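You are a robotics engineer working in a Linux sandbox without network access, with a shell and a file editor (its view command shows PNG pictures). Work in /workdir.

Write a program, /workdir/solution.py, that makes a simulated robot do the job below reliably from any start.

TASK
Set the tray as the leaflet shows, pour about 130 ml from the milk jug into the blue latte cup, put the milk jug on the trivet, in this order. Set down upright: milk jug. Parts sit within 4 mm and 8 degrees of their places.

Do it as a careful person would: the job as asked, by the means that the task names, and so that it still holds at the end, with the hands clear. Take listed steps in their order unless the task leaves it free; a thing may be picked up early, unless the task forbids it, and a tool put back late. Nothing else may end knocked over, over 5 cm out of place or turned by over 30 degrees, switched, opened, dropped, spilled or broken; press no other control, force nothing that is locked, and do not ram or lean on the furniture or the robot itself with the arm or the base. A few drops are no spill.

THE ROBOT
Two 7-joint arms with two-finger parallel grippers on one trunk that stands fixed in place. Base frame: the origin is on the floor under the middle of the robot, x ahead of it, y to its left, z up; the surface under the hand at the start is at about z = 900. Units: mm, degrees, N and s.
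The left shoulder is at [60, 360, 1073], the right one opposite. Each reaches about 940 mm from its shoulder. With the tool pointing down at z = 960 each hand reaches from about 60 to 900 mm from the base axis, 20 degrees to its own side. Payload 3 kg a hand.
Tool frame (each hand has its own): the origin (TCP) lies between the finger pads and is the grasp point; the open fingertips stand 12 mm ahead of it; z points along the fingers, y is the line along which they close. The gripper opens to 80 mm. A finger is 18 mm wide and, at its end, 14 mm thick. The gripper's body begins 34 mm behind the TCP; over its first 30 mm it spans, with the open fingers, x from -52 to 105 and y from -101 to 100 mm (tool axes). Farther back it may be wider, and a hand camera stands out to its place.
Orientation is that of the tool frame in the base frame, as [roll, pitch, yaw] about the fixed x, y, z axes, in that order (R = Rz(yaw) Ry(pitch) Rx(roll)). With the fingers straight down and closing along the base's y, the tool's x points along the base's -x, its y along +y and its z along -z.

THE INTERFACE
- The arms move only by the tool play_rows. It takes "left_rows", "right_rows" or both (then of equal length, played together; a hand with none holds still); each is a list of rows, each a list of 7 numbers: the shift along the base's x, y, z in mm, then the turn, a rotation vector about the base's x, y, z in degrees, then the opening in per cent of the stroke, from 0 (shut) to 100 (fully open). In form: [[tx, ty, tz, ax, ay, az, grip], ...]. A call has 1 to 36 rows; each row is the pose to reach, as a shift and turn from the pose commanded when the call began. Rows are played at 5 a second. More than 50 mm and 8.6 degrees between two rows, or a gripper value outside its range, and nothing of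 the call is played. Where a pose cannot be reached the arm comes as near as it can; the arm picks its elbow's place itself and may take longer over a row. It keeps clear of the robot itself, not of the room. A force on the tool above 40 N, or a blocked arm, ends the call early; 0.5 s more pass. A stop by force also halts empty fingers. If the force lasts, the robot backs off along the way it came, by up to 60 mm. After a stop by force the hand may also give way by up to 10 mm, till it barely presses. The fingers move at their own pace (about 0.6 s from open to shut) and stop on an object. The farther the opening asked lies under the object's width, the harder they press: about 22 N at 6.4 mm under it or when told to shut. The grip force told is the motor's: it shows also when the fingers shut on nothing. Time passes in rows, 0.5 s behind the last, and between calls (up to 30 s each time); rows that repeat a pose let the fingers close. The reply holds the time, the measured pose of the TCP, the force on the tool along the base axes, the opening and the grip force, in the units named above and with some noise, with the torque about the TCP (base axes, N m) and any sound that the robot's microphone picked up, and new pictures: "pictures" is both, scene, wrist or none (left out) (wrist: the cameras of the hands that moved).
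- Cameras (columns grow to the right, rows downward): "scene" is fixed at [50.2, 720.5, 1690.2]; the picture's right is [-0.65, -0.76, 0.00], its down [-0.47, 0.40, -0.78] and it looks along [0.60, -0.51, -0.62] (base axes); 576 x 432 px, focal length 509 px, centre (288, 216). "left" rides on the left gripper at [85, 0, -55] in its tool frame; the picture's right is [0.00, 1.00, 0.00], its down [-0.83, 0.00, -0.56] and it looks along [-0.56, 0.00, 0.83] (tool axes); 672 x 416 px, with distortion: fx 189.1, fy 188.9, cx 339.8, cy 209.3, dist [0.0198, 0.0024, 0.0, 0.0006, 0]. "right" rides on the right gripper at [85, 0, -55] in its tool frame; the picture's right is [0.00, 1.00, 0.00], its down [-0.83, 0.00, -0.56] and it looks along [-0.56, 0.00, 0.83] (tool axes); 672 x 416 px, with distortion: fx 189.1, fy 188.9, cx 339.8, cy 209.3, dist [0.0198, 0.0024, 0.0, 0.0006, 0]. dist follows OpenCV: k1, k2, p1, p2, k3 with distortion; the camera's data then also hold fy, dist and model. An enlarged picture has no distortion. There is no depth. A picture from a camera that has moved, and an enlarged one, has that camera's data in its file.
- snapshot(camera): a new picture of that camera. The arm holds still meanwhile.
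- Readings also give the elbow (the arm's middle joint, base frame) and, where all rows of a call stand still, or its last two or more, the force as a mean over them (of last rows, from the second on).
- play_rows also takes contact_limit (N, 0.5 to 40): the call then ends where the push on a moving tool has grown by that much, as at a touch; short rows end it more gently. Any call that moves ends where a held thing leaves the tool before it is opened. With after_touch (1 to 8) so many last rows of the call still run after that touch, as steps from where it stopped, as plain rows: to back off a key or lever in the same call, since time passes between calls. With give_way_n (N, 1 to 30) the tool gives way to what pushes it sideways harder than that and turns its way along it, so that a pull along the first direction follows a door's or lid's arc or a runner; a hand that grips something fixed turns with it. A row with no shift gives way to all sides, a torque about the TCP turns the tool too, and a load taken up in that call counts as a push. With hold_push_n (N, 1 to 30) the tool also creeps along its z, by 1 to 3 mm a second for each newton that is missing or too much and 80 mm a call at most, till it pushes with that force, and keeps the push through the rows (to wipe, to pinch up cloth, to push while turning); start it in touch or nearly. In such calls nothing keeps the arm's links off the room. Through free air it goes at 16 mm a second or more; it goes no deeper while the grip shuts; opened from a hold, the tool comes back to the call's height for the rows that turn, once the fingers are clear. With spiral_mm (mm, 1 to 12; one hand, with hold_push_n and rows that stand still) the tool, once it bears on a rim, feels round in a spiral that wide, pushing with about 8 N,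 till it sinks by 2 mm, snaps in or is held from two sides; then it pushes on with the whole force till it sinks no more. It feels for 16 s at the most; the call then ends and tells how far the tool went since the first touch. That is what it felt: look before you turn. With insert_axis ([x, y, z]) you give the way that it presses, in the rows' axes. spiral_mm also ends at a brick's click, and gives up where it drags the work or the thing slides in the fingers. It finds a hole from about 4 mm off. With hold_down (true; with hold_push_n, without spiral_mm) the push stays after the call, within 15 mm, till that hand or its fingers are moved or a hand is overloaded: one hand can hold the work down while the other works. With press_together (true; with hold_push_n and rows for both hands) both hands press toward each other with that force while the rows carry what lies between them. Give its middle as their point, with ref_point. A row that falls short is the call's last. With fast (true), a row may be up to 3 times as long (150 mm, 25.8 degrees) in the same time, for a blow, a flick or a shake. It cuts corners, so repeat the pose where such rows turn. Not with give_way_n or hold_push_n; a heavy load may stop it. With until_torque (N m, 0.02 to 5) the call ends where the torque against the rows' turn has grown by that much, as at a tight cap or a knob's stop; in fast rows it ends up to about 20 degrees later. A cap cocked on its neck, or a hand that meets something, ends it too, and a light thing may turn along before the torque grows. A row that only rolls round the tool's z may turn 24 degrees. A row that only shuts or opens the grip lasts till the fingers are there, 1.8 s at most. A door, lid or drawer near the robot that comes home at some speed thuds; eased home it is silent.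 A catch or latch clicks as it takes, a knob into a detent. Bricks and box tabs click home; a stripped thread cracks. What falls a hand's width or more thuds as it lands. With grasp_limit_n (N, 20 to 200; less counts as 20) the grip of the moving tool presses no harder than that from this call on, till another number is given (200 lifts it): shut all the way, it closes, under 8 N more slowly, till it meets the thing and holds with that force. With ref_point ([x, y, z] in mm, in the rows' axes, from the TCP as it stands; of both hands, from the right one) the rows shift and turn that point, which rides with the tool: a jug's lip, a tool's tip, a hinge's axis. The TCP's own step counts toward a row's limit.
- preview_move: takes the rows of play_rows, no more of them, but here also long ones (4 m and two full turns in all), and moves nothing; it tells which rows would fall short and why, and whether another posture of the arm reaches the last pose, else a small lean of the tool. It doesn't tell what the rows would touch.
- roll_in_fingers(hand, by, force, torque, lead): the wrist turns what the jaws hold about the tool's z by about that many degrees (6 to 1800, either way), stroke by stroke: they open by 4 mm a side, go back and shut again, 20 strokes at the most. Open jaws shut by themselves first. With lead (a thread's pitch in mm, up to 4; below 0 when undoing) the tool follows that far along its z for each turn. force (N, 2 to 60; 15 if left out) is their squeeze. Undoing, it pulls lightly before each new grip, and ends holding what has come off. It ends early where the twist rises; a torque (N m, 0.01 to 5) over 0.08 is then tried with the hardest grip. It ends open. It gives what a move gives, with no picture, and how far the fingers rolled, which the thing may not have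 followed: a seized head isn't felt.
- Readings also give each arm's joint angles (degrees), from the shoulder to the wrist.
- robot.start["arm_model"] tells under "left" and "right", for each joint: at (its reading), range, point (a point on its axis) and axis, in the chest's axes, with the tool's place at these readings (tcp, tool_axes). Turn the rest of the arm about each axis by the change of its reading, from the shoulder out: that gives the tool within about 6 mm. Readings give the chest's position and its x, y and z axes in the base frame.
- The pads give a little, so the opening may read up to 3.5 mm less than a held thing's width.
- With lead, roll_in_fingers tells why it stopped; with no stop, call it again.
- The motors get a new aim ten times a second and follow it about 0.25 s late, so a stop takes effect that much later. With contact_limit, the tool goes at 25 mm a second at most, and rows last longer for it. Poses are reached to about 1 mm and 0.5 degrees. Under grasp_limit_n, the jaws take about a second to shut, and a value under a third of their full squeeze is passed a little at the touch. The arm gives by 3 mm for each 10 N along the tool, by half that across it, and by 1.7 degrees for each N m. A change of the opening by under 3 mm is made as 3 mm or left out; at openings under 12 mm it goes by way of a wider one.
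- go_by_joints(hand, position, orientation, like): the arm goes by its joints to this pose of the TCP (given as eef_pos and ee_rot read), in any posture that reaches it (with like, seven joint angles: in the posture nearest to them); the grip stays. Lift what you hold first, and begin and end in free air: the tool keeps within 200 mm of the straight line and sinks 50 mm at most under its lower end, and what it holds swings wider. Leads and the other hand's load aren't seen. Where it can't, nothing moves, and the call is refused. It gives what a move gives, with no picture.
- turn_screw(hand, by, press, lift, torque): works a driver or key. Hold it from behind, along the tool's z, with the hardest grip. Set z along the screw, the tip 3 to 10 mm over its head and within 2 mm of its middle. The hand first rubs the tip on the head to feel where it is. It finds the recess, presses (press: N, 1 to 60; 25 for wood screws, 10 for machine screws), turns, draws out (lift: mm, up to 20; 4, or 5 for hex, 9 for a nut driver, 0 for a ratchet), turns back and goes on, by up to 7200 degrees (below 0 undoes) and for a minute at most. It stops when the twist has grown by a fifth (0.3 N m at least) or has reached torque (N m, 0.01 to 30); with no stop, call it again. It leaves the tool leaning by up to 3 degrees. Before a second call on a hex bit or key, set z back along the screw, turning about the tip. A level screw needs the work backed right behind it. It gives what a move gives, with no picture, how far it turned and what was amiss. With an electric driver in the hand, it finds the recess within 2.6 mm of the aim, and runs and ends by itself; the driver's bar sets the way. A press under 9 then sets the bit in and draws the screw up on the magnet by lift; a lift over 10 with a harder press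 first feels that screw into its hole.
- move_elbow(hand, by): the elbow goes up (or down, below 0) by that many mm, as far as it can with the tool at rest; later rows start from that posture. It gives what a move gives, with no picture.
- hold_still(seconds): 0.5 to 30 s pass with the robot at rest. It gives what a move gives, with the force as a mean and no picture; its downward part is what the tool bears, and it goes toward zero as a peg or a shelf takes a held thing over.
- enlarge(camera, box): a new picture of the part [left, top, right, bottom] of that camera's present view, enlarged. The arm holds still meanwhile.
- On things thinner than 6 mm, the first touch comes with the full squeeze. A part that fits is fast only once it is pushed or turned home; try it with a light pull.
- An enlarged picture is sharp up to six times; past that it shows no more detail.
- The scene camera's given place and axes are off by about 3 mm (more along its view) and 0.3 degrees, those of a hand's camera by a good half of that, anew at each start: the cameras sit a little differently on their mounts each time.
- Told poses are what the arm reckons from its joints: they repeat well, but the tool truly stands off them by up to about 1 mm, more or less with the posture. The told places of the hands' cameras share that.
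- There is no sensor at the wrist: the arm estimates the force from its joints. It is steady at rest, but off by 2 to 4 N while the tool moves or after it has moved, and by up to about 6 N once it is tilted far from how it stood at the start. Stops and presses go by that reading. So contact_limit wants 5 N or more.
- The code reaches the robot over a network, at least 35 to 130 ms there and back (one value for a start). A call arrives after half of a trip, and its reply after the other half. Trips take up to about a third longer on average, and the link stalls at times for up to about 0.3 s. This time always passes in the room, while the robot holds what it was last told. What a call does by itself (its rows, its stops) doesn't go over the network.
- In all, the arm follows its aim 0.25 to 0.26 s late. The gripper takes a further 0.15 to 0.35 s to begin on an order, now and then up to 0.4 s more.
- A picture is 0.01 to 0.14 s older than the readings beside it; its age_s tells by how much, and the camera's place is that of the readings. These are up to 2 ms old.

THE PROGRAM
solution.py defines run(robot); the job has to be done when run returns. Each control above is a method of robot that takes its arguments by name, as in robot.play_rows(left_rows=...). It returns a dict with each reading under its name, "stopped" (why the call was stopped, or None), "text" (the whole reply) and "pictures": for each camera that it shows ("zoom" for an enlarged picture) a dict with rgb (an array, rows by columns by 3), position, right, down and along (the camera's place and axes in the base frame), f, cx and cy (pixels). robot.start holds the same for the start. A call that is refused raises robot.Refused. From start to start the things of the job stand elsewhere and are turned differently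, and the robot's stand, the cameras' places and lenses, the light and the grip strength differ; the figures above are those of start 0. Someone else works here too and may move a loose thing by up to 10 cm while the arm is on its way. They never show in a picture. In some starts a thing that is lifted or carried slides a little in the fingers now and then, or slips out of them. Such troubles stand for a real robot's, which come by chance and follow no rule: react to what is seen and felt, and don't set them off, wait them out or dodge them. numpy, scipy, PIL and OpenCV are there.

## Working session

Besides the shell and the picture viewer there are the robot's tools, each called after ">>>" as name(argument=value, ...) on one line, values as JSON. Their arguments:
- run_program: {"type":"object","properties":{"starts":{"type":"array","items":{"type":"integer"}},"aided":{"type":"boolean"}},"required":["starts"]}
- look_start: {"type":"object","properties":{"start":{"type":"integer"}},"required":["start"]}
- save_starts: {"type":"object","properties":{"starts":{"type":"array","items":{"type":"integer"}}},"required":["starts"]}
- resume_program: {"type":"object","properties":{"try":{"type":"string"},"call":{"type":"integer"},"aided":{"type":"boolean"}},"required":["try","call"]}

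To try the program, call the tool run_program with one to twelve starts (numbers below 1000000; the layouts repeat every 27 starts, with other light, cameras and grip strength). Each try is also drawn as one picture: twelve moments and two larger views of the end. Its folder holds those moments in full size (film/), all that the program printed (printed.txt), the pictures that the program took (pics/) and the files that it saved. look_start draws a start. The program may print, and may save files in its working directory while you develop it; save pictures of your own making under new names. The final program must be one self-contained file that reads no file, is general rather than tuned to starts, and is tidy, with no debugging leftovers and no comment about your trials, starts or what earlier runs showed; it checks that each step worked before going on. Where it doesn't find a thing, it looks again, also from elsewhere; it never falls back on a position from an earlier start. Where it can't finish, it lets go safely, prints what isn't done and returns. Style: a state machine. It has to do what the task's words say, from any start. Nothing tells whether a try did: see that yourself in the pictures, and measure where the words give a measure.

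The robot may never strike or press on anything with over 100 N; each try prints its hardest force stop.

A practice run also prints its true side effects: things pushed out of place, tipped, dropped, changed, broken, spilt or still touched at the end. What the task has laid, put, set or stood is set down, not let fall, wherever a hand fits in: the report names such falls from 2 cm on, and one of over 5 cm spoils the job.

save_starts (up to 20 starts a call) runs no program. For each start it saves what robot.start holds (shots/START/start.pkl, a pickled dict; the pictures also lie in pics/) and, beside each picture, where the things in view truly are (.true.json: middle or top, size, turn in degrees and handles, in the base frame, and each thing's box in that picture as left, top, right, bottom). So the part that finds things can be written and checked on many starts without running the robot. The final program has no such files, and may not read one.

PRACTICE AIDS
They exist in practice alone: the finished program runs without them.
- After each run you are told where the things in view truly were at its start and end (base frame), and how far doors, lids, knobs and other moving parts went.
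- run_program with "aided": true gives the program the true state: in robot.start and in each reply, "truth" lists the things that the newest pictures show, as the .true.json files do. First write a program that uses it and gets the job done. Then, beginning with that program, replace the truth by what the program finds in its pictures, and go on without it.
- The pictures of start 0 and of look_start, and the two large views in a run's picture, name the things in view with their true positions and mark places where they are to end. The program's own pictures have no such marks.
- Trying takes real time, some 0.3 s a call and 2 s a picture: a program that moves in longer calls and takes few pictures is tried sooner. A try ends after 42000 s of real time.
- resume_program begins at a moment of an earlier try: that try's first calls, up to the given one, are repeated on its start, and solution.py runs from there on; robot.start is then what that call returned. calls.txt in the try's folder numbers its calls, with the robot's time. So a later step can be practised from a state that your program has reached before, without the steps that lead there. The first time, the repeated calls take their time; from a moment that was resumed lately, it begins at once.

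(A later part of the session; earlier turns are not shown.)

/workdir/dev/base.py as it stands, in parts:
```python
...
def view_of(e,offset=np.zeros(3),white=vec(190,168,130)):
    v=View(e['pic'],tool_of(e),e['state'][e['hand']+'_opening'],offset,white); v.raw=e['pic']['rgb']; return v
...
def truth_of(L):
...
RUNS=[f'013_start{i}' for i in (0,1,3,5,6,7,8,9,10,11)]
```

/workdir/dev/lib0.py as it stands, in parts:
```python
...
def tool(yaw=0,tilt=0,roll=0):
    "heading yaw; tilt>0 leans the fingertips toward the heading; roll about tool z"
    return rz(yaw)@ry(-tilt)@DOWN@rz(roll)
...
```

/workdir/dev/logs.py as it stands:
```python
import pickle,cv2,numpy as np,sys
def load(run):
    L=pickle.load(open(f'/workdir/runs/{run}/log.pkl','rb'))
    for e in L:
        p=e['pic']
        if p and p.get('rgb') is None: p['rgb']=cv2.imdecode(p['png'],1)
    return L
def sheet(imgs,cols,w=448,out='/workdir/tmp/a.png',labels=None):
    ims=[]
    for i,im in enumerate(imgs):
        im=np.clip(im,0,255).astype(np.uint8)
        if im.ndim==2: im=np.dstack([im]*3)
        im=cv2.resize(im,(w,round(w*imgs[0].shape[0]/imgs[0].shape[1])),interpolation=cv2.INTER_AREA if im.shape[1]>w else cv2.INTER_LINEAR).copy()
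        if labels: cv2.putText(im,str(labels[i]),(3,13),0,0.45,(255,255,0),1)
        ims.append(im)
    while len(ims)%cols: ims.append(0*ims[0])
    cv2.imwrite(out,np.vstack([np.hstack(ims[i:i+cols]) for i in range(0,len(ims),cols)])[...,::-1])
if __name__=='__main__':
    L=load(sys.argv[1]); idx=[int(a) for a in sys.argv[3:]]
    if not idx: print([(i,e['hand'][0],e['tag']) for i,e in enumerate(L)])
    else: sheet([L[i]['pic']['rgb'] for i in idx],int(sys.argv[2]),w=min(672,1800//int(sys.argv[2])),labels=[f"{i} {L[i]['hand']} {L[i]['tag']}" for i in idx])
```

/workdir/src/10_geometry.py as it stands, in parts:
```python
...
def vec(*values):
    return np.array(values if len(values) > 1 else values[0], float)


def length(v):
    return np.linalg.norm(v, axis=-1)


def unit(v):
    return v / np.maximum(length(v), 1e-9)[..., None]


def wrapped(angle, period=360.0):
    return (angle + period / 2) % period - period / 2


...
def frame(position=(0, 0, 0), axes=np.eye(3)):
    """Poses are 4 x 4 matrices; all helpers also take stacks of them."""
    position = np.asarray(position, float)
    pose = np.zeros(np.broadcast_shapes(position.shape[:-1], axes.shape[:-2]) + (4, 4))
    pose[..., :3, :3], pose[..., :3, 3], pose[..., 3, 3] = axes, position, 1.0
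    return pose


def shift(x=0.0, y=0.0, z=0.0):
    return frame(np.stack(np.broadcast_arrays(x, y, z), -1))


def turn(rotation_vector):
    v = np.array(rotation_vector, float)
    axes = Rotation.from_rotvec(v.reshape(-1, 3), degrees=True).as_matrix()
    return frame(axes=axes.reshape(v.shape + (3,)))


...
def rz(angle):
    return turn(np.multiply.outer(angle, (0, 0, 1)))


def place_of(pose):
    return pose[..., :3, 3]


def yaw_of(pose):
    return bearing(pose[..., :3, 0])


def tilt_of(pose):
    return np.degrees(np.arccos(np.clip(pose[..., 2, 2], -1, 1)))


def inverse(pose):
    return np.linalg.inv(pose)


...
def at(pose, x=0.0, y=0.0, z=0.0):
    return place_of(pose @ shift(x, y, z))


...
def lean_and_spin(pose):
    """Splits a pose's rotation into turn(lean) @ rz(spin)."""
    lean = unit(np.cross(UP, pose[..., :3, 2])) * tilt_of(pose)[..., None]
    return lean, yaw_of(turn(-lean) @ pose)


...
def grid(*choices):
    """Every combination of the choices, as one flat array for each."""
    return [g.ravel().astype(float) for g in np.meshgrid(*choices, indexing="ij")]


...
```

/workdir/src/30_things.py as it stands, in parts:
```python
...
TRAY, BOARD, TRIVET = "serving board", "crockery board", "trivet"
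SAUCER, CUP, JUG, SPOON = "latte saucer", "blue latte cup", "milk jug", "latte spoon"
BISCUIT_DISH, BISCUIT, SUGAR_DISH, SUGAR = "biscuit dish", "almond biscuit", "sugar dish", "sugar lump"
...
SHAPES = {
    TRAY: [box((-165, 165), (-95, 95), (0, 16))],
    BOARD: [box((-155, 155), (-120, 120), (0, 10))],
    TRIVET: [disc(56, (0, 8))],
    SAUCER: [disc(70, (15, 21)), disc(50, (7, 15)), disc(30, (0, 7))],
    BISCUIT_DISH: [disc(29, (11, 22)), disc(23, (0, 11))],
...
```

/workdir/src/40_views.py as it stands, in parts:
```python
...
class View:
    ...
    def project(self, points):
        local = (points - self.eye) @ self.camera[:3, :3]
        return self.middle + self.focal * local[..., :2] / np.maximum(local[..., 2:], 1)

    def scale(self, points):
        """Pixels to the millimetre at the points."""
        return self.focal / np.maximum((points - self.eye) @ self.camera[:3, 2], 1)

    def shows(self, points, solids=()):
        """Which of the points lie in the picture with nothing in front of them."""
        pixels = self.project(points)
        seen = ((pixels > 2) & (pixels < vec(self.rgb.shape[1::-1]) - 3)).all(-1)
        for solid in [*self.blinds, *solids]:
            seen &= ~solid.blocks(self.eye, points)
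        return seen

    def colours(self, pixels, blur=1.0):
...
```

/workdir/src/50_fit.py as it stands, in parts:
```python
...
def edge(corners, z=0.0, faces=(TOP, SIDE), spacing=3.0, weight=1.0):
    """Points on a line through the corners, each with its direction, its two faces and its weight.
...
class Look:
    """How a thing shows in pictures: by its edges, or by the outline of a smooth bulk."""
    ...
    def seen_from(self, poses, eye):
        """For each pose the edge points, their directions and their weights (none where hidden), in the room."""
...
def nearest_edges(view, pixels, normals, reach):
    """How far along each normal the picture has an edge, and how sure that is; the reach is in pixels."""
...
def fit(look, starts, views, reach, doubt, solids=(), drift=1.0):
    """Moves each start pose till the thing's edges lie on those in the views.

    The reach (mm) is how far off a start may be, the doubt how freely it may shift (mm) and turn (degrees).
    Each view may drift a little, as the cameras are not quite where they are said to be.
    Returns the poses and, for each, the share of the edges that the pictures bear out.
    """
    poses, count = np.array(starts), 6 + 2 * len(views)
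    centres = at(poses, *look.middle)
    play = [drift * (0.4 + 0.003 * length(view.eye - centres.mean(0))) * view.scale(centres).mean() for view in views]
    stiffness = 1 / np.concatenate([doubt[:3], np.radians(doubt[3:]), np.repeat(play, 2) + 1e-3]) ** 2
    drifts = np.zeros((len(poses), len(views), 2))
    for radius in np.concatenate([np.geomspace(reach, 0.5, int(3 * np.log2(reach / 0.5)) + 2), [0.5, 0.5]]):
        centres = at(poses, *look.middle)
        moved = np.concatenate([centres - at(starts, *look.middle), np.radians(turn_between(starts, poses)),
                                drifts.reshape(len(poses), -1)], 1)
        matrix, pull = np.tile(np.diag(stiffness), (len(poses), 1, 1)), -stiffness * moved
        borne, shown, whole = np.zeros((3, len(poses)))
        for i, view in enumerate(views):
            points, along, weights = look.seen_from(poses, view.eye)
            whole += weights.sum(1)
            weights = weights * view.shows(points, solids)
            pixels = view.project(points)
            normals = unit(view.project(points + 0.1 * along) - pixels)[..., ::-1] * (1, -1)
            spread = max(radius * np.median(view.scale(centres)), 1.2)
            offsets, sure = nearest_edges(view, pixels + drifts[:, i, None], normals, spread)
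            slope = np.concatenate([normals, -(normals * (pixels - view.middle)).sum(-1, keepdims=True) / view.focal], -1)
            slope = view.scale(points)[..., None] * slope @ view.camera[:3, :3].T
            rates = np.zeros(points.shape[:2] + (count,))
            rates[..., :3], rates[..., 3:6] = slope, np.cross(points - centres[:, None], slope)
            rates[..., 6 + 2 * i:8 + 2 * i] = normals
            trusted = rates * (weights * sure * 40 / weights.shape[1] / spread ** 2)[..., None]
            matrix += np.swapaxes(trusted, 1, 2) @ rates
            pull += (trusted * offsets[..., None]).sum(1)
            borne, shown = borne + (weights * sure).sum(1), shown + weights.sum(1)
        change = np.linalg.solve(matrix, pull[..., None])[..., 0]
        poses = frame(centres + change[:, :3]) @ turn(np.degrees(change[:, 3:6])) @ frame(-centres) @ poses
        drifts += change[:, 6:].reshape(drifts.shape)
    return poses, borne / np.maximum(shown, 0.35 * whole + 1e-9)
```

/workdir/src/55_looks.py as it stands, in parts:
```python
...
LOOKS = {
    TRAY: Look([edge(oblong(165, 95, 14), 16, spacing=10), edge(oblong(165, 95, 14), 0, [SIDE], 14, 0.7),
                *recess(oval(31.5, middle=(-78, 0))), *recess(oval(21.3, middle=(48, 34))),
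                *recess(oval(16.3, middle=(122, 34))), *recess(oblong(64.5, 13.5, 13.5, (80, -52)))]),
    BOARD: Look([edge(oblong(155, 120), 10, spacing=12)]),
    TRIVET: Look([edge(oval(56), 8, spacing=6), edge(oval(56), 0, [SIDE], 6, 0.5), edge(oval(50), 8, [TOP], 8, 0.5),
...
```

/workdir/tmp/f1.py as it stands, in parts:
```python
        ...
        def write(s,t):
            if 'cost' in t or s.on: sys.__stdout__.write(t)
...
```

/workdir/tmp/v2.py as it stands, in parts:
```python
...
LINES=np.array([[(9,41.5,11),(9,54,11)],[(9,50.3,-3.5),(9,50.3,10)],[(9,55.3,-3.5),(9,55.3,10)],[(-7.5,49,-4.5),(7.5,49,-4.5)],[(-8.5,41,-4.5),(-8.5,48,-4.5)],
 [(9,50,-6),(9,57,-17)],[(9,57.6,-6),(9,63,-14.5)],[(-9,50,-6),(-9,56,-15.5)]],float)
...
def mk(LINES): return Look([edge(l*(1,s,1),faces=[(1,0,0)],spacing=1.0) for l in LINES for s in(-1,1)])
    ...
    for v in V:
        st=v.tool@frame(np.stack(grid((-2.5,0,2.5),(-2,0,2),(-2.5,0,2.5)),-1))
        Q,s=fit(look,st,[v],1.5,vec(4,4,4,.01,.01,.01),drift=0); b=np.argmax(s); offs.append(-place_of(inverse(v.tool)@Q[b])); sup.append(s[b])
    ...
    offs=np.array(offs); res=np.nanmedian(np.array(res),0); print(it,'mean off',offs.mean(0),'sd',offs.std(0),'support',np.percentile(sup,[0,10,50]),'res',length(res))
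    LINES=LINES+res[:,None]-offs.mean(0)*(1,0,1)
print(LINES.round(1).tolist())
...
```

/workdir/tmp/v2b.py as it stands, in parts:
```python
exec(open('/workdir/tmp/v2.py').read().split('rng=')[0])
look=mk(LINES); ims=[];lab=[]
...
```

View /workdir/tmp/a.png

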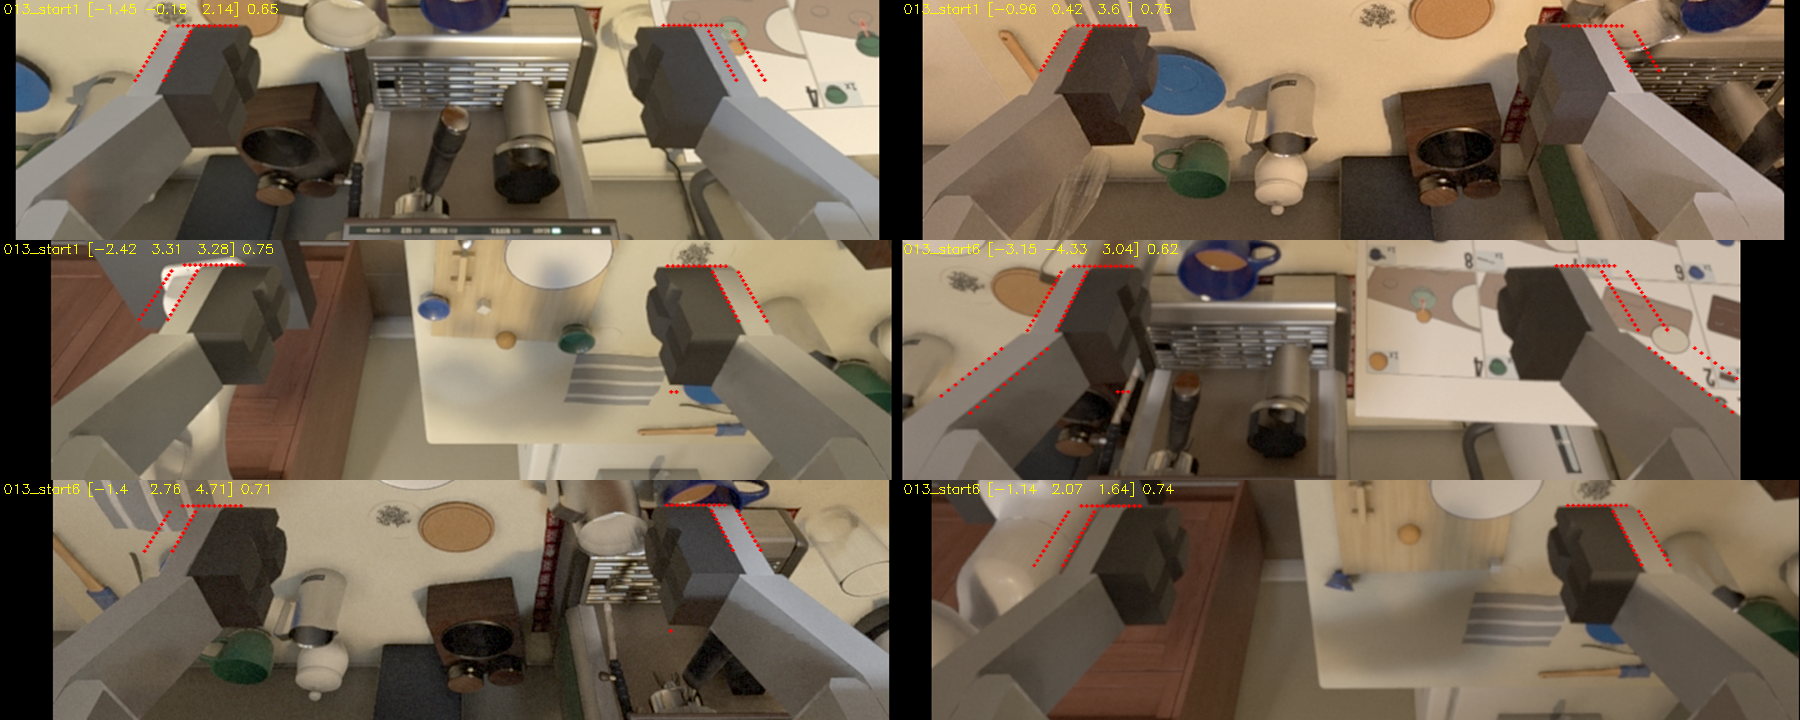

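```bash
cd /workdir && python3 - <<'E'
s=open('tmp/v2.py').read()
s=s.replace("def mk(","for v in V: v.blinds=[]\nLINES[:,:,1]-=1.5\ndef mk(").replace("grid((-2.5,0,2.5),(-2,0,2),(-2.5,0,2.5))","grid((-3,0,3),(-3,0,3),(-3,0,3))").replace("LINES=LINES+res[:,None]-offs.mean(0)*(1,0,1)","LINES=LINES+res[:,None]-np.median(offs,0)*(1,0,1)")
open('tmp/v2.py','w').write(s)
E
python3 tmp/v2.py 2>&1 | grep -v Warn
```

```text
0 mean off [-0.72 -0.03  2.15] sd [1.79 1.41 1.95] support [0.74 0.77 0.8 ] res [0.19 0.03 0.08 0.03 0.33 0.11 0.15 0.4 ]
1 mean off [ 0.47 -0.03  0.09] sd [1.79 1.41 1.95] support [0.79 0.82 0.85] res [0.03 0.01 0.01 0.   0.06 0.   0.01 0.05]
2 mean off [ 0.46 -0.03  0.11] sd [1.8  1.41 1.95] support [0.79 0.82 0.85] res [0.01 0.   0.   0.   0.01 0.   0.   0.01]
3 mean off [ 0.45 -0.03  0.1 ] sd [1.79 1.41 1.95] support [0.79 0.82 0.85] res [0. 0. 0. 0. 0. 0. 0. 0.]
[[[10.0, 40.0, 8.8], [10.0, 52.5, 8.8]], [[10.2, 48.8, -5.5], [10.2, 48.8, 8.0]], [[10.1, 53.7, -5.5], [10.1, 53.7, 8.0]], [[-6.3, 47.5, -6.6], [8.7, 47.5, -6.6]], [[-7.1, 39.5, -6.2], [-7.1, 46.5, -6.2]], [[10.3, 48.6, -8.0], [10.3, 55.6, -19.0]], [[10.3, 56.2, -8.0], [10.3, 61.6, -16.5]], [[-8.1, 48.2, -8.2], [-8.1, 54.2, -17.7]]]
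013_start0 left [-3.02  0.33  1.67] [-3.09  0.12  1.45] [-2.8   0.56  2.03] [0.85 0.85 0.81]
013_start0 right [ 1.62 -0.09  2.23] [ 1.6  -0.33  1.8 ] [ 1.57 -0.16  2.13] [0.86 0.84 0.85]
013_start1 left [-0.59  1.14  0.03] [-0.01  0.9  -0.12] [-0.54  0.91  0.28] [0.86 0.87 0.82]
013_start1 right [ 1.54  2.87 -0.04] [ 2.76  3.33 -1.35] [ 1.86  2.99 -1.48] [0.83 0.86 0.83]
013_start3 left [-1.65 -0.17  0.6 ] [-1.2  -0.08  0.9 ] [-1.76 -0.23  0.64] [0.86 0.87 0.82]
013_start3 right [-1.27 -1.29  0.86] [-1.26 -1.36  0.87] [-1.27 -1.42  0.86] [0.81 0.8  0.79]
013_start5 left [ 1.98 -2.64  0.06] [ 2.12 -2.57 -0.12] [ 2.61 -2.26 -0.05] [0.85 0.82 0.84]
013_start5 right [-0.02 -1.65 -1.7 ] [-0.54 -1.23 -1.66] [ 0.01 -2.09 -2.02] [0.85 0.84 0.84]
013_start6 left [ 2.07 -0.4  -2.54] [ 1.95 -0.78 -2.34] [ 2.37 -0.92 -2.4 ] [0.85 0.84 0.87]
013_start6 right [1.11 0.33 1.5 ] [1.5  0.17 1.08] [1.73 0.62 1.11] [0.86 0.85 0.86]
013_start7 left [-1.99 -1.85  4.21] [-1.62 -2.18  4.14] [-1.21 -1.9   4.35] [0.83 0.83 0.84]
013_start7 right [ 3.59  2.   -4.04] [ 3.28  1.39 -4.32] [ 3.97  1.32 -4.3 ] [0.84 0.87 0.87]
013_start8 left [-0.45 -0.71 -0.9 ] [-0.47 -0.79 -0.59] [-0.13 -1.01 -1.19] [0.85 0.85 0.84]
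013_start8 right [-1.24  1.84  1.96] [-1.41  1.91  1.64] [-0.62  1.97  1.37] [0.87 0.84 0.86]
013_start9 left [-0.59 -0.77 -0.59] [-0.99 -1.07 -0.73] [-0.23 -1.03 -0.67] [0.84 0.86 0.88]
013_start9 right [ 3.72  0.05 -0.7 ] [ 3.51 -0.18 -1.  ] [ 3.8  -0.25 -0.62] [0.87 0.86 0.86]
013_start10 left [-0.05 -1.26  2.85] [ 0.32 -0.88  3.1 ] [-0.01 -1.33  3.2 ] [0.86 0.87 0.83]
013_start10 right [ 1.99  1.7  -0.38] [ 1.82  1.88 -0.28] [ 2.21  2.09 -0.6 ] [0.84 0.82 0.82]
013_start11 left [ 0.68  0.21 -2.1 ] [ 1.08 -0.31 -2.22] [ 0.71 -0.04 -2.31] [0.86 0.88 0.85]
013_start11 right [-0.94  0.89  0.84] [-0.44  1.12  0.8 ] [-0.53  0.49  0.94] [0.86 0.87 0.85]
```

```bash
cd /workdir && cat >> src/55_looks.py <<'E'
OPEN_FINGERS = Look([edge(vec(line) * (1, side, 1), faces=[(1, 0, 0)], spacing=1) for side in (-1, 1) for line in (
    [(9.6, 40, 8.7), (9.6, 52.5, 8.7)], [(9.7, 48.8, -5.6), (9.7, 48.8, 7.9)], [(9.7, 53.7, -5.6), (9.7, 53.7, 7.9)],
    [(-6.7, 47.5, -6.7), (8.3, 47.5, -6.7)], [(-7.5, 39.5, -6.3), (-7.5, 46.5, -6.3)], [(9.9, 48.6, -8.1), (9.9, 55.6, -19.1)],
    [(9.9, 56.2, -8.1), (9.9, 61.6, -16.6)], [(-8.5, 48.2, -8.3), (-8.5, 54.2, -17.8)])])
E
cat >> dev/base.py <<'E'
def calibration(L):
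    out={}
    for h in('left','right'):
        e=[e for e in L if e['hand']==h and e['tag']=='fingers'][0]; v=view_of(e); v.blinds=[]
        Q,s=fit(OPEN_FINGERS,v.tool@shift(*grid(*[(-3,0,3)]*3)),[v],1.5,vec(4,4,4,.01,.01,.01),drift=0)
        w=view_of([e for e in L if e['hand']==h and e['tag']=='wide'][0],white=np.ones(3)); x,y=grid(np.arange(480,860,8),np.arange(-400,420,8)); p=np.stack([x,y,0*x+900],-1); p=p[w.shows(p)]
        c=w.colours(w.project(p)); white=np.median(c[c.sum(1)>np.percentile(c.sum(1),55)],0)
        out[h]=(-place_of(inverse(v.tool)@Q[np.argmax(s)]),white)
    return out
import os
def dataset(r):
    f=f'/workdir/tmp/cal_{r}.pkl'; L=load(r)
    if not os.path.exists(f): pickle.dump(calibration(L),open(f,'wb'))
    C=pickle.load(open(f,'rb')); T,P=truth_of(L)
    return L,T,P,(lambda *tags,hand=None:[view_of(e,*C[e['hand']]) for e in L if e['tag'] in tags and hand in(None,e['hand'])])
E
cat > tmp/v3.py <<'E'
exec(open('/workdir/dev/base.py').read())
names=sys.argv[1:] or [TRAY,SAUCER,BISCUIT_DISH,SUGAR_DISH,BISCUIT,SUGAR,SPOON,TRIVET,CUP,JUG]
rng=np.random.default_rng(0); E={n:[] for n in names}; RES={n:[] for n in names}
for r in RUNS:
    L,T,P,views=dataset(r)
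    for n in names:
        vs=views(n); look=LOOKS[n]
        st=frame(rng.normal(0,1.5,(16,3)))@P[n]@turn(rng.normal(0,2,(16,3)))
        Q,s=fit(look,st,vs,3,vec(20,20,10,15,15,20)); b=np.argmax(s)
        E[n].append([*(at(Q[b],*look.middle)-at(P[n],*look.middle)),tilt_of(Q[b])-tilt_of(P[n]),wrapped(yaw_of(Q[b])-yaw_of(P[n]),90),s[b],tilt_of(P[n])])
        if look.edges is not None:
          for v in vs:
            q,s1=fit(look,frame(rng.normal(0,1,(8,3)))@Q[b],[v],2,vec(5,5,.5,.01,.01,.01),drift=0); q=q[[np.argmax(s1)]]
            p,a,w=look.seen_from(q,v.eye); u=v.project(p); nn=unit(v.project(p+0.1*a)-u)[...,::-1]*(1,-1); o,su=nearest_edges(v,u,nn,0.9*v.scale(p).mean())
            out=unit(np.cross(a,q[0,:3,2])); k=((v.project(p+out)-u)*nn).sum(-1); ok=(w>0.2)&v.shows(p)&(np.abs(k)>0.5*v.scale(p))
            RES[n].append(np.where(ok&(su>0.3),o/k,np.nan)[0]); RES[n].append(np.where(ok,su,np.nan)[0])
for n in names:
    e=np.array(E[n]); up=e[:,6]<2; print(n,'mean',e[up,:5].mean(0),'sd',e[up,:5].std(0),'support',e[:,5].min().round(2),e[:,5].mean().round(2))
    for x in e[~up]: print('     tilted',x)
    if RES[n]:
        R=np.array(RES[n]); ed=LOOKS[n].edges; cuts=[0]+[i for i in range(1,len(ed)) if length(ed[i,:3]-ed[i-1,:3])>1.3*length(ed[min(i+1,len(ed)-1),:3]-ed[i,:3])+0.3 or ed[i,12]!=ed[i-1,12]]+[len(ed)]
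        print('    res',*[f'{ed[a,:3].round()}:{np.nanmedian(R[0::2,a:b]):.2f}/{np.nanmean(R[1::2,a:b]):.2f}' for a,b in zip(cuts,cuts[1:]) if b-a>3])
E
python3 tmp/v3.py 2>&1 | grep -v -e Warn -e 'print('
```

```text
  RES[n].append(np.where(ok&(su>0.3),o/k,np.nan)[0]); RES[n].append(np.where(ok,su,np.nan)[0])
  RES[n].append(np.where(ok&(su>0.3),o/k,np.nan)[0]); RES[n].append(np.where(ok,su,np.nan)[0])
serving board mean [ 0.07 -0.39 -0.38  0.2   0.06] sd [0.78 0.77 0.43 0.12 0.3 ] support 0.8 0.82
    res [164.  86.  16.]:-0.03/0.87 [163.  88.   0.]:-0.36/0.28 [-47.   3.  16.]:0.05/0.79 [-47.   3.  11.]:-0.06/0.70 [69. 37. 16.]:0.09/0.80 [69. 37. 11.]:-0.07/0.68 [138.  37.  16.]:0.02/0.83 [138.  37.  11.]:0.03/0.53 [144. -49.  16.]:0.17/0.79 [144. -49.  11.]:0.33/0.70
latte saucer mean [-0.09  0.1   0.12  0.24  5.83] sd [0.75 0.61 0.48 0.13 5.41] support 0.74 0.78
    res [70.  3. 21.]:-0.08/0.82
biscuit dish mean [ 0.61 -0.42 -2.15  0.47 -1.14] sd [0.73 0.98 0.82 0.24 3.02] support 0.6 0.64
     tilted [ 0.96  0.72 -2.9  -1.31  3.96  0.64 27.  ]
     tilted [ 1.7  -1.34 -2.02 -0.89 -3.51  0.61 24.  ]
    res [29.  1. 22.]:-0.01/0.88 [26.  2. 22.]:-0.06/0.46 [17.  1.  8.]:0.29/0.28 [20.  1.  0.]:-0.85/0.58
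sugar dish mean [-0.07  0.07 -1.93  0.95  0.72] sd [0.73 1.19 0.73 0.17 3.03] support 0.64 0.7
     tilted [-0.4   0.45 -1.73 -1.48  1.05  0.64 30.  ]
     tilted [ 0.35 -0.96 -1.83 -0.15  2.89  0.69 31.  ]
     tilted [-0.36  0.09 -2.53 -1.34 -8.46  0.69 28.  ]
     tilted [ 1.39 -1.54 -1.44 -0.79 -2.55  0.68 36.  ]
     tilted [ 1.89 -1.73 -2.8  -0.25  5.49  0.7  27.  ]
    res [24.  2. 19.]:-0.05/0.90 [21.  1. 19.]:0.02/0.45 [13.  2.  8.]:0.58/0.66 [15.  2.  0.]:-0.56/0.58
almond biscuit mean [-1.09  0.15  3.    4.65  3.28] sd [0.65 0.68 0.83 1.35 4.78] support 0.78 0.83
     tilted [ 1.12  0.82 -0.36 -5.1   3.48  0.85 38.  ]
     tilted [-0.46 -0.13  1.91 -2.    6.06  0.85 27.  ]
     tilted [ 0.07 -0.03  3.66 -3.59  1.9   0.84 30.  ]
     tilted [ 0.36  0.67  2.35 -2.05 -0.31  0.87 25.  ]
sugar lump mean [ 0.84 -1.07 -4.59  1.69  0.12] sd [1.04 0.93 0.79 0.98 1.21] support 0.64 0.69
     tilted [ 2.36  0.73 -0.68 -1.77 -4.95  0.65 27.  ]
    res [ 7.  8. 16.]:-0.13/0.87 [7. 8. 0.]:-0.22/0.63 [-8. -8.  1.]:nan/nan [-8.  8.  1.]:nan/nan [ 8. -8.  1.]:nan/nan [8. 8. 1.]:nan/nan
latte spoon mean [ 0.07 -1.11 -2.17  3.17 -0.05] sd [0.82 0.9  0.88 1.28 0.36] support 0.68 0.73
    res [-29.   4.   7.]:-0.01/0.86 [-12.   2.   6.]:-0.15/0.86 [59.  5.  8.]:-0.20/0.77 [59.  5.  0.]:-0.29/0.34
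trivet mean [-0.2   0.38 -1.28  0.2   0.42] sd [0.83 1.01 0.96 0.1  1.98] support 0.65 0.67
    res [56.  3.  8.]:-0.01/0.83 [56.  3.  0.]:-0.54/0.42 [50.  4.  8.]:0.07/0.65
blue latte cup mean [ 0.58  0.11 -1.83  0.29 -0.53] sd [0.74 0.58 0.44 0.17 0.2 ] support 0.65 0.67
    res [47. 18. 65.]:0.11/0.84 [46.  3. 65.]:-0.30/0.73 [ 50. -12.  63.]:0.11/0.62
milk jug mean [ 1.9   0.47 -1.47  0.55 -1.4 ] sd [0.73 0.69 0.58 0.26 0.45] support 0.53 0.56
    res [-28. -30. 110.]:-0.12/0.69 [44.  3.  0.]:-0.07/0.63 [ 46.  -9. 103.]:0.37/0.70 [ 70.   9. 103.]:0.10/0.81 [73. -9. 98.]:nan/nan [73.  9. 98.]:nan/nan
```

```bash
cd /workdir && python3 - <<'E'
exec(open('/workdir/dev/base.py').read())
for r in RUNS[1:4]:
    L,T,P,views=dataset(r)
    for n in SHAPES:
        if n in T: print({k:v for k,v in T[n].items() if k not in('box','boxes')})
    print()
E
python3 -c "
import json;d=json.load(open('/workdir/shots/1/pics/000_left.true.json'));d=d['things'] if isinstance(d,dict) else d
for t in d:
    if t['name'] in('sugar lump','almond biscuit','sugar dish','latte spoon'): print(t)"
```

```text
{'name': 'serving board', 'centre': [551.0, 275.0, 908.0], 'size': [330.0, 190.0, 16.0], 'yaw': -90.0, 'tilt': 0, 'foot_top_z': [900.0, 916.0]}
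{'name': 'crockery board', 'centre': [580.0, -110.0, 909.0], 'size': [310.0, 240.0, 19.0], 'yaw': -95.0, 'tilt': 0, 'foot_top_z': [900.0, 919.0]}
{'name': 'trivet', 'centre': [808.0, 24.0, 904.0], 'size': [112.0, 112.0, 8.0], 'yaw': -93.0, 'tilt': 0, 'foot_top_z': [900.0, 908.0]}
{'name': 'latte saucer', 'centre': [624.0, -42.0, 920.0], 'size': [140.0, 140.0, 21.0], 'yaw': -95.0, 'tilt': 0, 'foot_top_z': [910.0, 931.0]}
{'name': 'biscuit dish', 'centre': [672.0, -238.0, 921.0], 'size': [58.0, 58.0, 22.0], 'yaw': -81.0, 'tilt': 0, 'foot_top_z': [910.0, 932.0]}
{'name': 'sugar dish', 'centre': [459.0, -162.0, 919.0], 'size': [48.0, 48.0, 19.0], 'yaw': 9.0, 'tilt': 0, 'foot_top_z': [910.0, 929.0]}
{'name': 'almond biscuit', 'centre': [567.0, -254.0, 920.0], 'size': [33.0, 33.0, 19.0], 'yaw': -68.0, 'tilt': 0, 'foot_top_z': [910.0, 929.0]}
{'name': 'sugar lump', 'centre': [531.0, -165.0, 918.0], 'size': [16.0, 16.0, 16.0], 'yaw': -125.0, 'tilt': 0, 'foot_top_z': [910.0, 926.0]}
{'name': 'latte spoon', 'centre': [502.0, -64.0, 923.0], 'size': [120.0, 22.0, 8.0], 'yaw': -95.0, 'tilt': 0, 'foot_top_z': [919.0, 927.0]}
{'name': 'blue latte cup', 'centre': [726.0, 334.0, 932.0], 'size': [135.0, 100.0, 65.0], 'yaw': 110.0, 'tilt': 0, 'foot_top_z': [900.0, 965.0]}
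{'name': 'milk jug', 'centre': [710.0, 179.0, 955.0], 'size': [133.0, 88.0, 110.0], 'yaw': -104.0, 'tilt': 0, 'foot_top_z': [900.0, 1010.0], 'handles': [[695.0, 118.0, 966.0]]}

{'name': 'serving board', 'centre': [485.0, 225.0, 908.0], 'size': [330.0, 190.0, 16.0], 'yaw': -92.0, 'tilt': 0, 'foot_top_z': [900.0, 916.0]}
{'name': 'crockery board', 'centre': [522.0, -138.0, 909.0], 'size': [310.0, 240.0, 19.0], 'yaw': -90.0, 'tilt': 0, 'foot_top_z': [900.0, 919.0]}
{'name': 'trivet', 'centre': [747.0, -74.0, 904.0], 'size': [112.0, 112.0, 8.0], 'yaw': -46.0, 'tilt': 0, 'foot_top_z': [900.0, 908.0]}
{'name': 'latte saucer', 'centre': [560.0, -66.0, 920.0], 'size': [140.0, 140.0, 21.0], 'yaw': -90.0, 'tilt': 0, 'foot_top_z': [910.0, 931.0]}
{'name': 'biscuit dish', 'centre': [596.0, -301.0, 918.0], 'size': [58.0, 58.0, 22.0], 'yaw': -113.0, 'tilt': 27, 'foot_top_z': [892.0, 945.0]}
{'name': 'sugar dish', 'centre': [652.0, -205.0, 915.0], 'size': [48.0, 48.0, 19.0], 'yaw': -84.0, 'tilt': 30, 'foot_top_z': [894.0, 937.0]}
{'name': 'almond biscuit', 'centre': [466.0, -304.0, 915.0], 'size': [33.0, 33.0, 19.0], 'yaw': -118.0, 'tilt': 27, 'foot_top_z': [896.0, 934.0]}
{'name': 'sugar lump', 'centre': [461.0, -206.0, 918.0], 'size': [16.0, 16.0, 16.0], 'yaw': 119.0, 'tilt': 0, 'foot_top_z': [910.0, 926.0]}
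{'name': 'latte spoon', 'centre': [440.0, -97.0, 923.0], 'size': [120.0, 22.0, 8.0], 'yaw': -90.0, 'tilt': 0, 'foot_top_z': [919.0, 927.0]}
{'name': 'blue latte cup', 'centre': [666.0, 290.0, 932.0], 'size': [135.0, 100.0, 65.0], 'yaw': 104.0, 'tilt': 0, 'foot_top_z': [900.0, 965.0]}
{'name': 'milk jug', 'centre': [666.0, 127.0, 955.0], 'size': [133.0, 88.0, 110.0], 'yaw': -113.0, 'tilt': 0, 'foot_top_z': [900.0, 1010.0], 'handles': [[641.0, 68.0, 966.0]]}

{'name': 'serving board', 'centre': [600.0, 262.0, 908.0], 'size': [330.0, 190.0, 16.0], 'yaw': -90.0, 'tilt': 0, 'foot_top_z': [900.0, 916.0]}
{'name': 'crockery board', 'centre': [639.0, -98.0, 909.0], 'size': [310.0, 240.0, 19.0], 'yaw': -90.0, 'tilt': 0, 'foot_top_z': [900.0, 919.0]}
{'name': 'trivet', 'centre': [908.0, 8.0, 904.0], 'size': [112.0, 112.0, 8.0], 'yaw': -73.0, 'tilt': 0, 'foot_top_z': [900.0, 908.0]}
{'name': 'latte saucer', 'centre': [696.0, -21.0, 920.0], 'size': [140.0, 140.0, 21.0], 'yaw': 124.0, 'tilt': 0, 'foot_top_z': [910.0, 931.0]}
{'name': 'biscuit dish', 'centre': [740.0, -196.0, 921.0], 'size': [58.0, 58.0, 22.0], 'yaw': 175.0, 'tilt': 0, 'foot_top_z': [910.0, 932.0]}
{'name': 'sugar dish', 'centre': [584.0, -263.0, 915.0], 'size': [48.0, 48.0, 19.0], 'yaw': 31.0, 'tilt': 31, 'foot_top_z': [890.0, 941.0]}
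{'name': 'almond biscuit', 'centre': [645.0, -186.0, 920.0], 'size': [33.0, 33.0, 19.0], 'yaw': 52.0, 'tilt': 0, 'foot_top_z': [910.0, 929.0]}
{'name': 'sugar lump', 'centre': [522.0, 8.0, 918.0], 'size': [16.0, 16.0, 16.0], 'yaw': 94.0, 'tilt': 0, 'foot_top_z': [910.0, 926.0]}
{'name': 'latte spoon', 'centre': [556.0, -58.0, 923.0], 'size': [120.0, 22.0, 8.0], 'yaw': -90.0, 'tilt': 0, 'foot_top_z': [919.0, 927.0]}
{'name': 'blue latte cup', 'centre': [776.0, 334.0, 932.0], 'size': [135.0, 100.0, 65.0], 'yaw': 110.0, 'tilt': 0, 'foot_top_z': [900.0, 965.0]}
{'name': 'milk jug', 'centre': [765.0, 186.0, 955.0], 'size': [133.0, 88.0, 110.0], 'yaw': -118.0, 'tilt': 0, 'foot_top_z': [900.0, 1010.0], 'handles': [[735.0, 130.0, 966.0]]}

{'name': 'sugar dish', 'centre': [459.0, -162.0, 919.0], 'size': [48.0, 48.0, 19.0], 'yaw': 9.0, 'tilt': 0, 'foot_top_z': [910.0, 929.0], 'box': [-21, 79, 17, 113]}
{'name': 'almond biscuit', 'centre': [567.0, -254.0, 920.0], 'size': [33.0, 33.0, 19.0], 'yaw': -68.0, 'tilt': 0, 'foot_top_z': [910.0, 929.0], 'box': [-13, 150, 22, 168]}
{'name': 'sugar lump', 'centre': [531.0, -165.0, 918.0], 'size': [16.0, 16.0, 16.0], 'yaw': -125.0, 'tilt': 0, 'foot_top_z': [910.0, 926.0], 'box': [25, 134, 50, 149]}
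{'name': 'latte spoon', 'centre': [502.0, -64.0, 923.0], 'size': [120.0, 22.0, 8.0], 'yaw': -95.0, 'tilt': 0, 'foot_top_z': [919.0, 927.0], 'box': [37, 119, 120, 136]}
```

```bash
cd /workdir && python3 - <<'E'
s=open('src/50_fit.py').read()
s=s.replace("count = np.array(starts), 6 + 2 * len(views)","count = np.array(starts), 6 + 3 * len(views)")
s=s.replace("""    play = [drift * (0.4 + 0.003 * length(view.eye - centres.mean(0))) * view.scale(centres).mean() for view in views]
    stiffness = 1 / np.concatenate([doubt[:3], np.radians(doubt[3:]), np.repeat(play, 2) + 1e-3]) ** 2
    drifts = np.zeros((len(poses), len(views), 2))""","""    play = []
    for view in views:
        sideways = (0.3 + 0.002 * length(view.eye - centres.mean(0))) * view.scale(centres).mean()
        play += [sideways, sideways, 0.25 / look.size]
    stiffness = 1 / np.concatenate([doubt[:3], np.radians(doubt[3:]), drift * vec(play) + 1e-6]) ** 2
    drifts = np.zeros((len(poses), len(views), 3))""")
s=s.replace("""            offsets, sure = nearest_edges(view, pixels + drifts[:, i, None], normals, spread)""","""            outward = pixels - view.project(centres)[:, None]
            drifted = pixels + drifts[:, i, None, :2] + drifts[:, i, None, 2:] * outward
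            offsets, sure = nearest_edges(view, drifted, normals, spread)""")
s=s.replace("""            rates[..., 6 + 2 * i:8 + 2 * i] = normals""","""            rates[..., 6 + 3 * i:8 + 3 * i], rates[..., 8 + 3 * i] = normals, (normals * outward).sum(-1)""")
open('src/50_fit.py','w').write(s)
s=open('tmp/v3.py').read()
s=s.replace("if look.edges is not None:","if look.edges is not None and tilt_of(P[n])<2:").replace("frame(rng.normal(0,1,(8,3)))@Q[b],[v],2,vec(5,5,.5,.01,.01,.01)","frame(rng.normal(0,1,(8,3))*(1,1,0))@frame((*Q[b][:2,3],P[n][2,3]))@rz(lean_and_spin(Q[b])[1]),[v],2,vec(5,5,.01,.01,.01,3)").replace("import","import")
s="import warnings;warnings.simplefilter('ignore')\n"+s
open('tmp/v3.py','w').write(s)
E
python3 tmp/v3.py | grep -v tilted
```

```text
serving board mean [ 0.05 -0.37 -0.41  0.2   0.05] sd [0.79 0.84 0.46 0.12 0.3 ] support 0.8 0.82
    res [164.  86.  16.]:-0.10/0.87 [163.  88.   0.]:-0.33/0.25 [-47.   3.  16.]:0.07/0.78 [-47.   3.  11.]:-0.08/0.65 [69. 37. 16.]:0.09/0.80 [69. 37. 11.]:-0.08/0.68 [138.  37.  16.]:0.01/0.83 [138.  37.  11.]:0.06/0.53 [144. -49.  16.]:0.16/0.80 [144. -49.  11.]:0.33/0.71
latte saucer mean [-0.2  -0.02  0.12  0.2   5.32] sd [0.67 0.68 0.64 0.1  5.45] support 0.74 0.78
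    res [70.  3. 21.]:-0.04/0.80
biscuit dish mean [ 0.19 -0.24 -0.85  0.52  0.41] sd [0.6  0.98 1.07 0.22 3.08] support 0.6 0.64
    res [29.  1. 22.]:-0.14/0.87 [26.  2. 22.]:-0.19/0.46 [17.  1.  8.]:0.32/0.29 [20.  1.  0.]:-0.99/0.47
sugar dish mean [-0.32  0.05 -0.31  0.91 -0.13] sd [0.61 1.12 0.9  0.32 3.53] support 0.64 0.7
    res [24.  2. 19.]:-0.21/0.87 [21.  1. 19.]:-0.10/0.53 [13.  2.  8.]:0.54/0.72 [15.  2.  0.]:-0.31/0.52
almond biscuit mean [-0.22 -0.23  0.12  3.43  3.26] sd [0.69 0.78 1.   0.6  1.83] support 0.79 0.84
sugar lump mean [ 0.11 -0.68 -1.71  1.57  0.1 ] sd [0.87 1.   0.75 0.53 0.95] support 0.67 0.75
    res [ 7.  8. 16.]:-0.24/0.85 [7. 8. 0.]:-0.41/0.57 [-8. -8.  1.]:nan/nan [-8.  8.  1.]:nan/nan [ 8. -8.  1.]:nan/nan [8. 8. 1.]:nan/nan
latte spoon mean [ 0.04 -1.1  -1.9   3.34 -0.02] sd [0.76 0.88 0.9  1.28 0.35] support 0.68 0.73
    res [-29.   4.   7.]:-0.02/0.85 [-12.   2.   6.]:-0.22/0.86 [59.  5.  8.]:-0.23/0.76 [59.  5.  0.]:-0.40/0.45
trivet mean [-0.18  0.38 -1.37  0.19  0.29] sd [1.09 1.07 1.36 0.09 2.01] support 0.65 0.67
    res [56.  3.  8.]:-0.10/0.78 [56.  3.  0.]:-0.43/0.41 [50.  4.  8.]:0.05/0.65
blue latte cup mean [ 0.28  0.19 -1.19  0.38 -0.03] sd [0.8  0.62 0.73 0.2  1.22] support 0.65 0.66
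    res [47. 18. 65.]:-0.09/0.84 [46.  3. 65.]:-0.52/0.64 [ 50. -12.  63.]:0.09/0.64
milk jug mean [ 1.77  0.52 -1.32  0.59 -1.41] sd [0.77 0.57 0.8  0.39 0.43] support 0.52 0.55
    res [-28. -30. 110.]:-0.31/0.66 [44.  3.  0.]:-0.10/0.63 [ 46.  -9. 103.]:0.33/0.78 [ 70.   9. 103.]:0.12/0.76 [73. -9. 98.]:nan/nan [73.  9. 98.]:nan/nan
```

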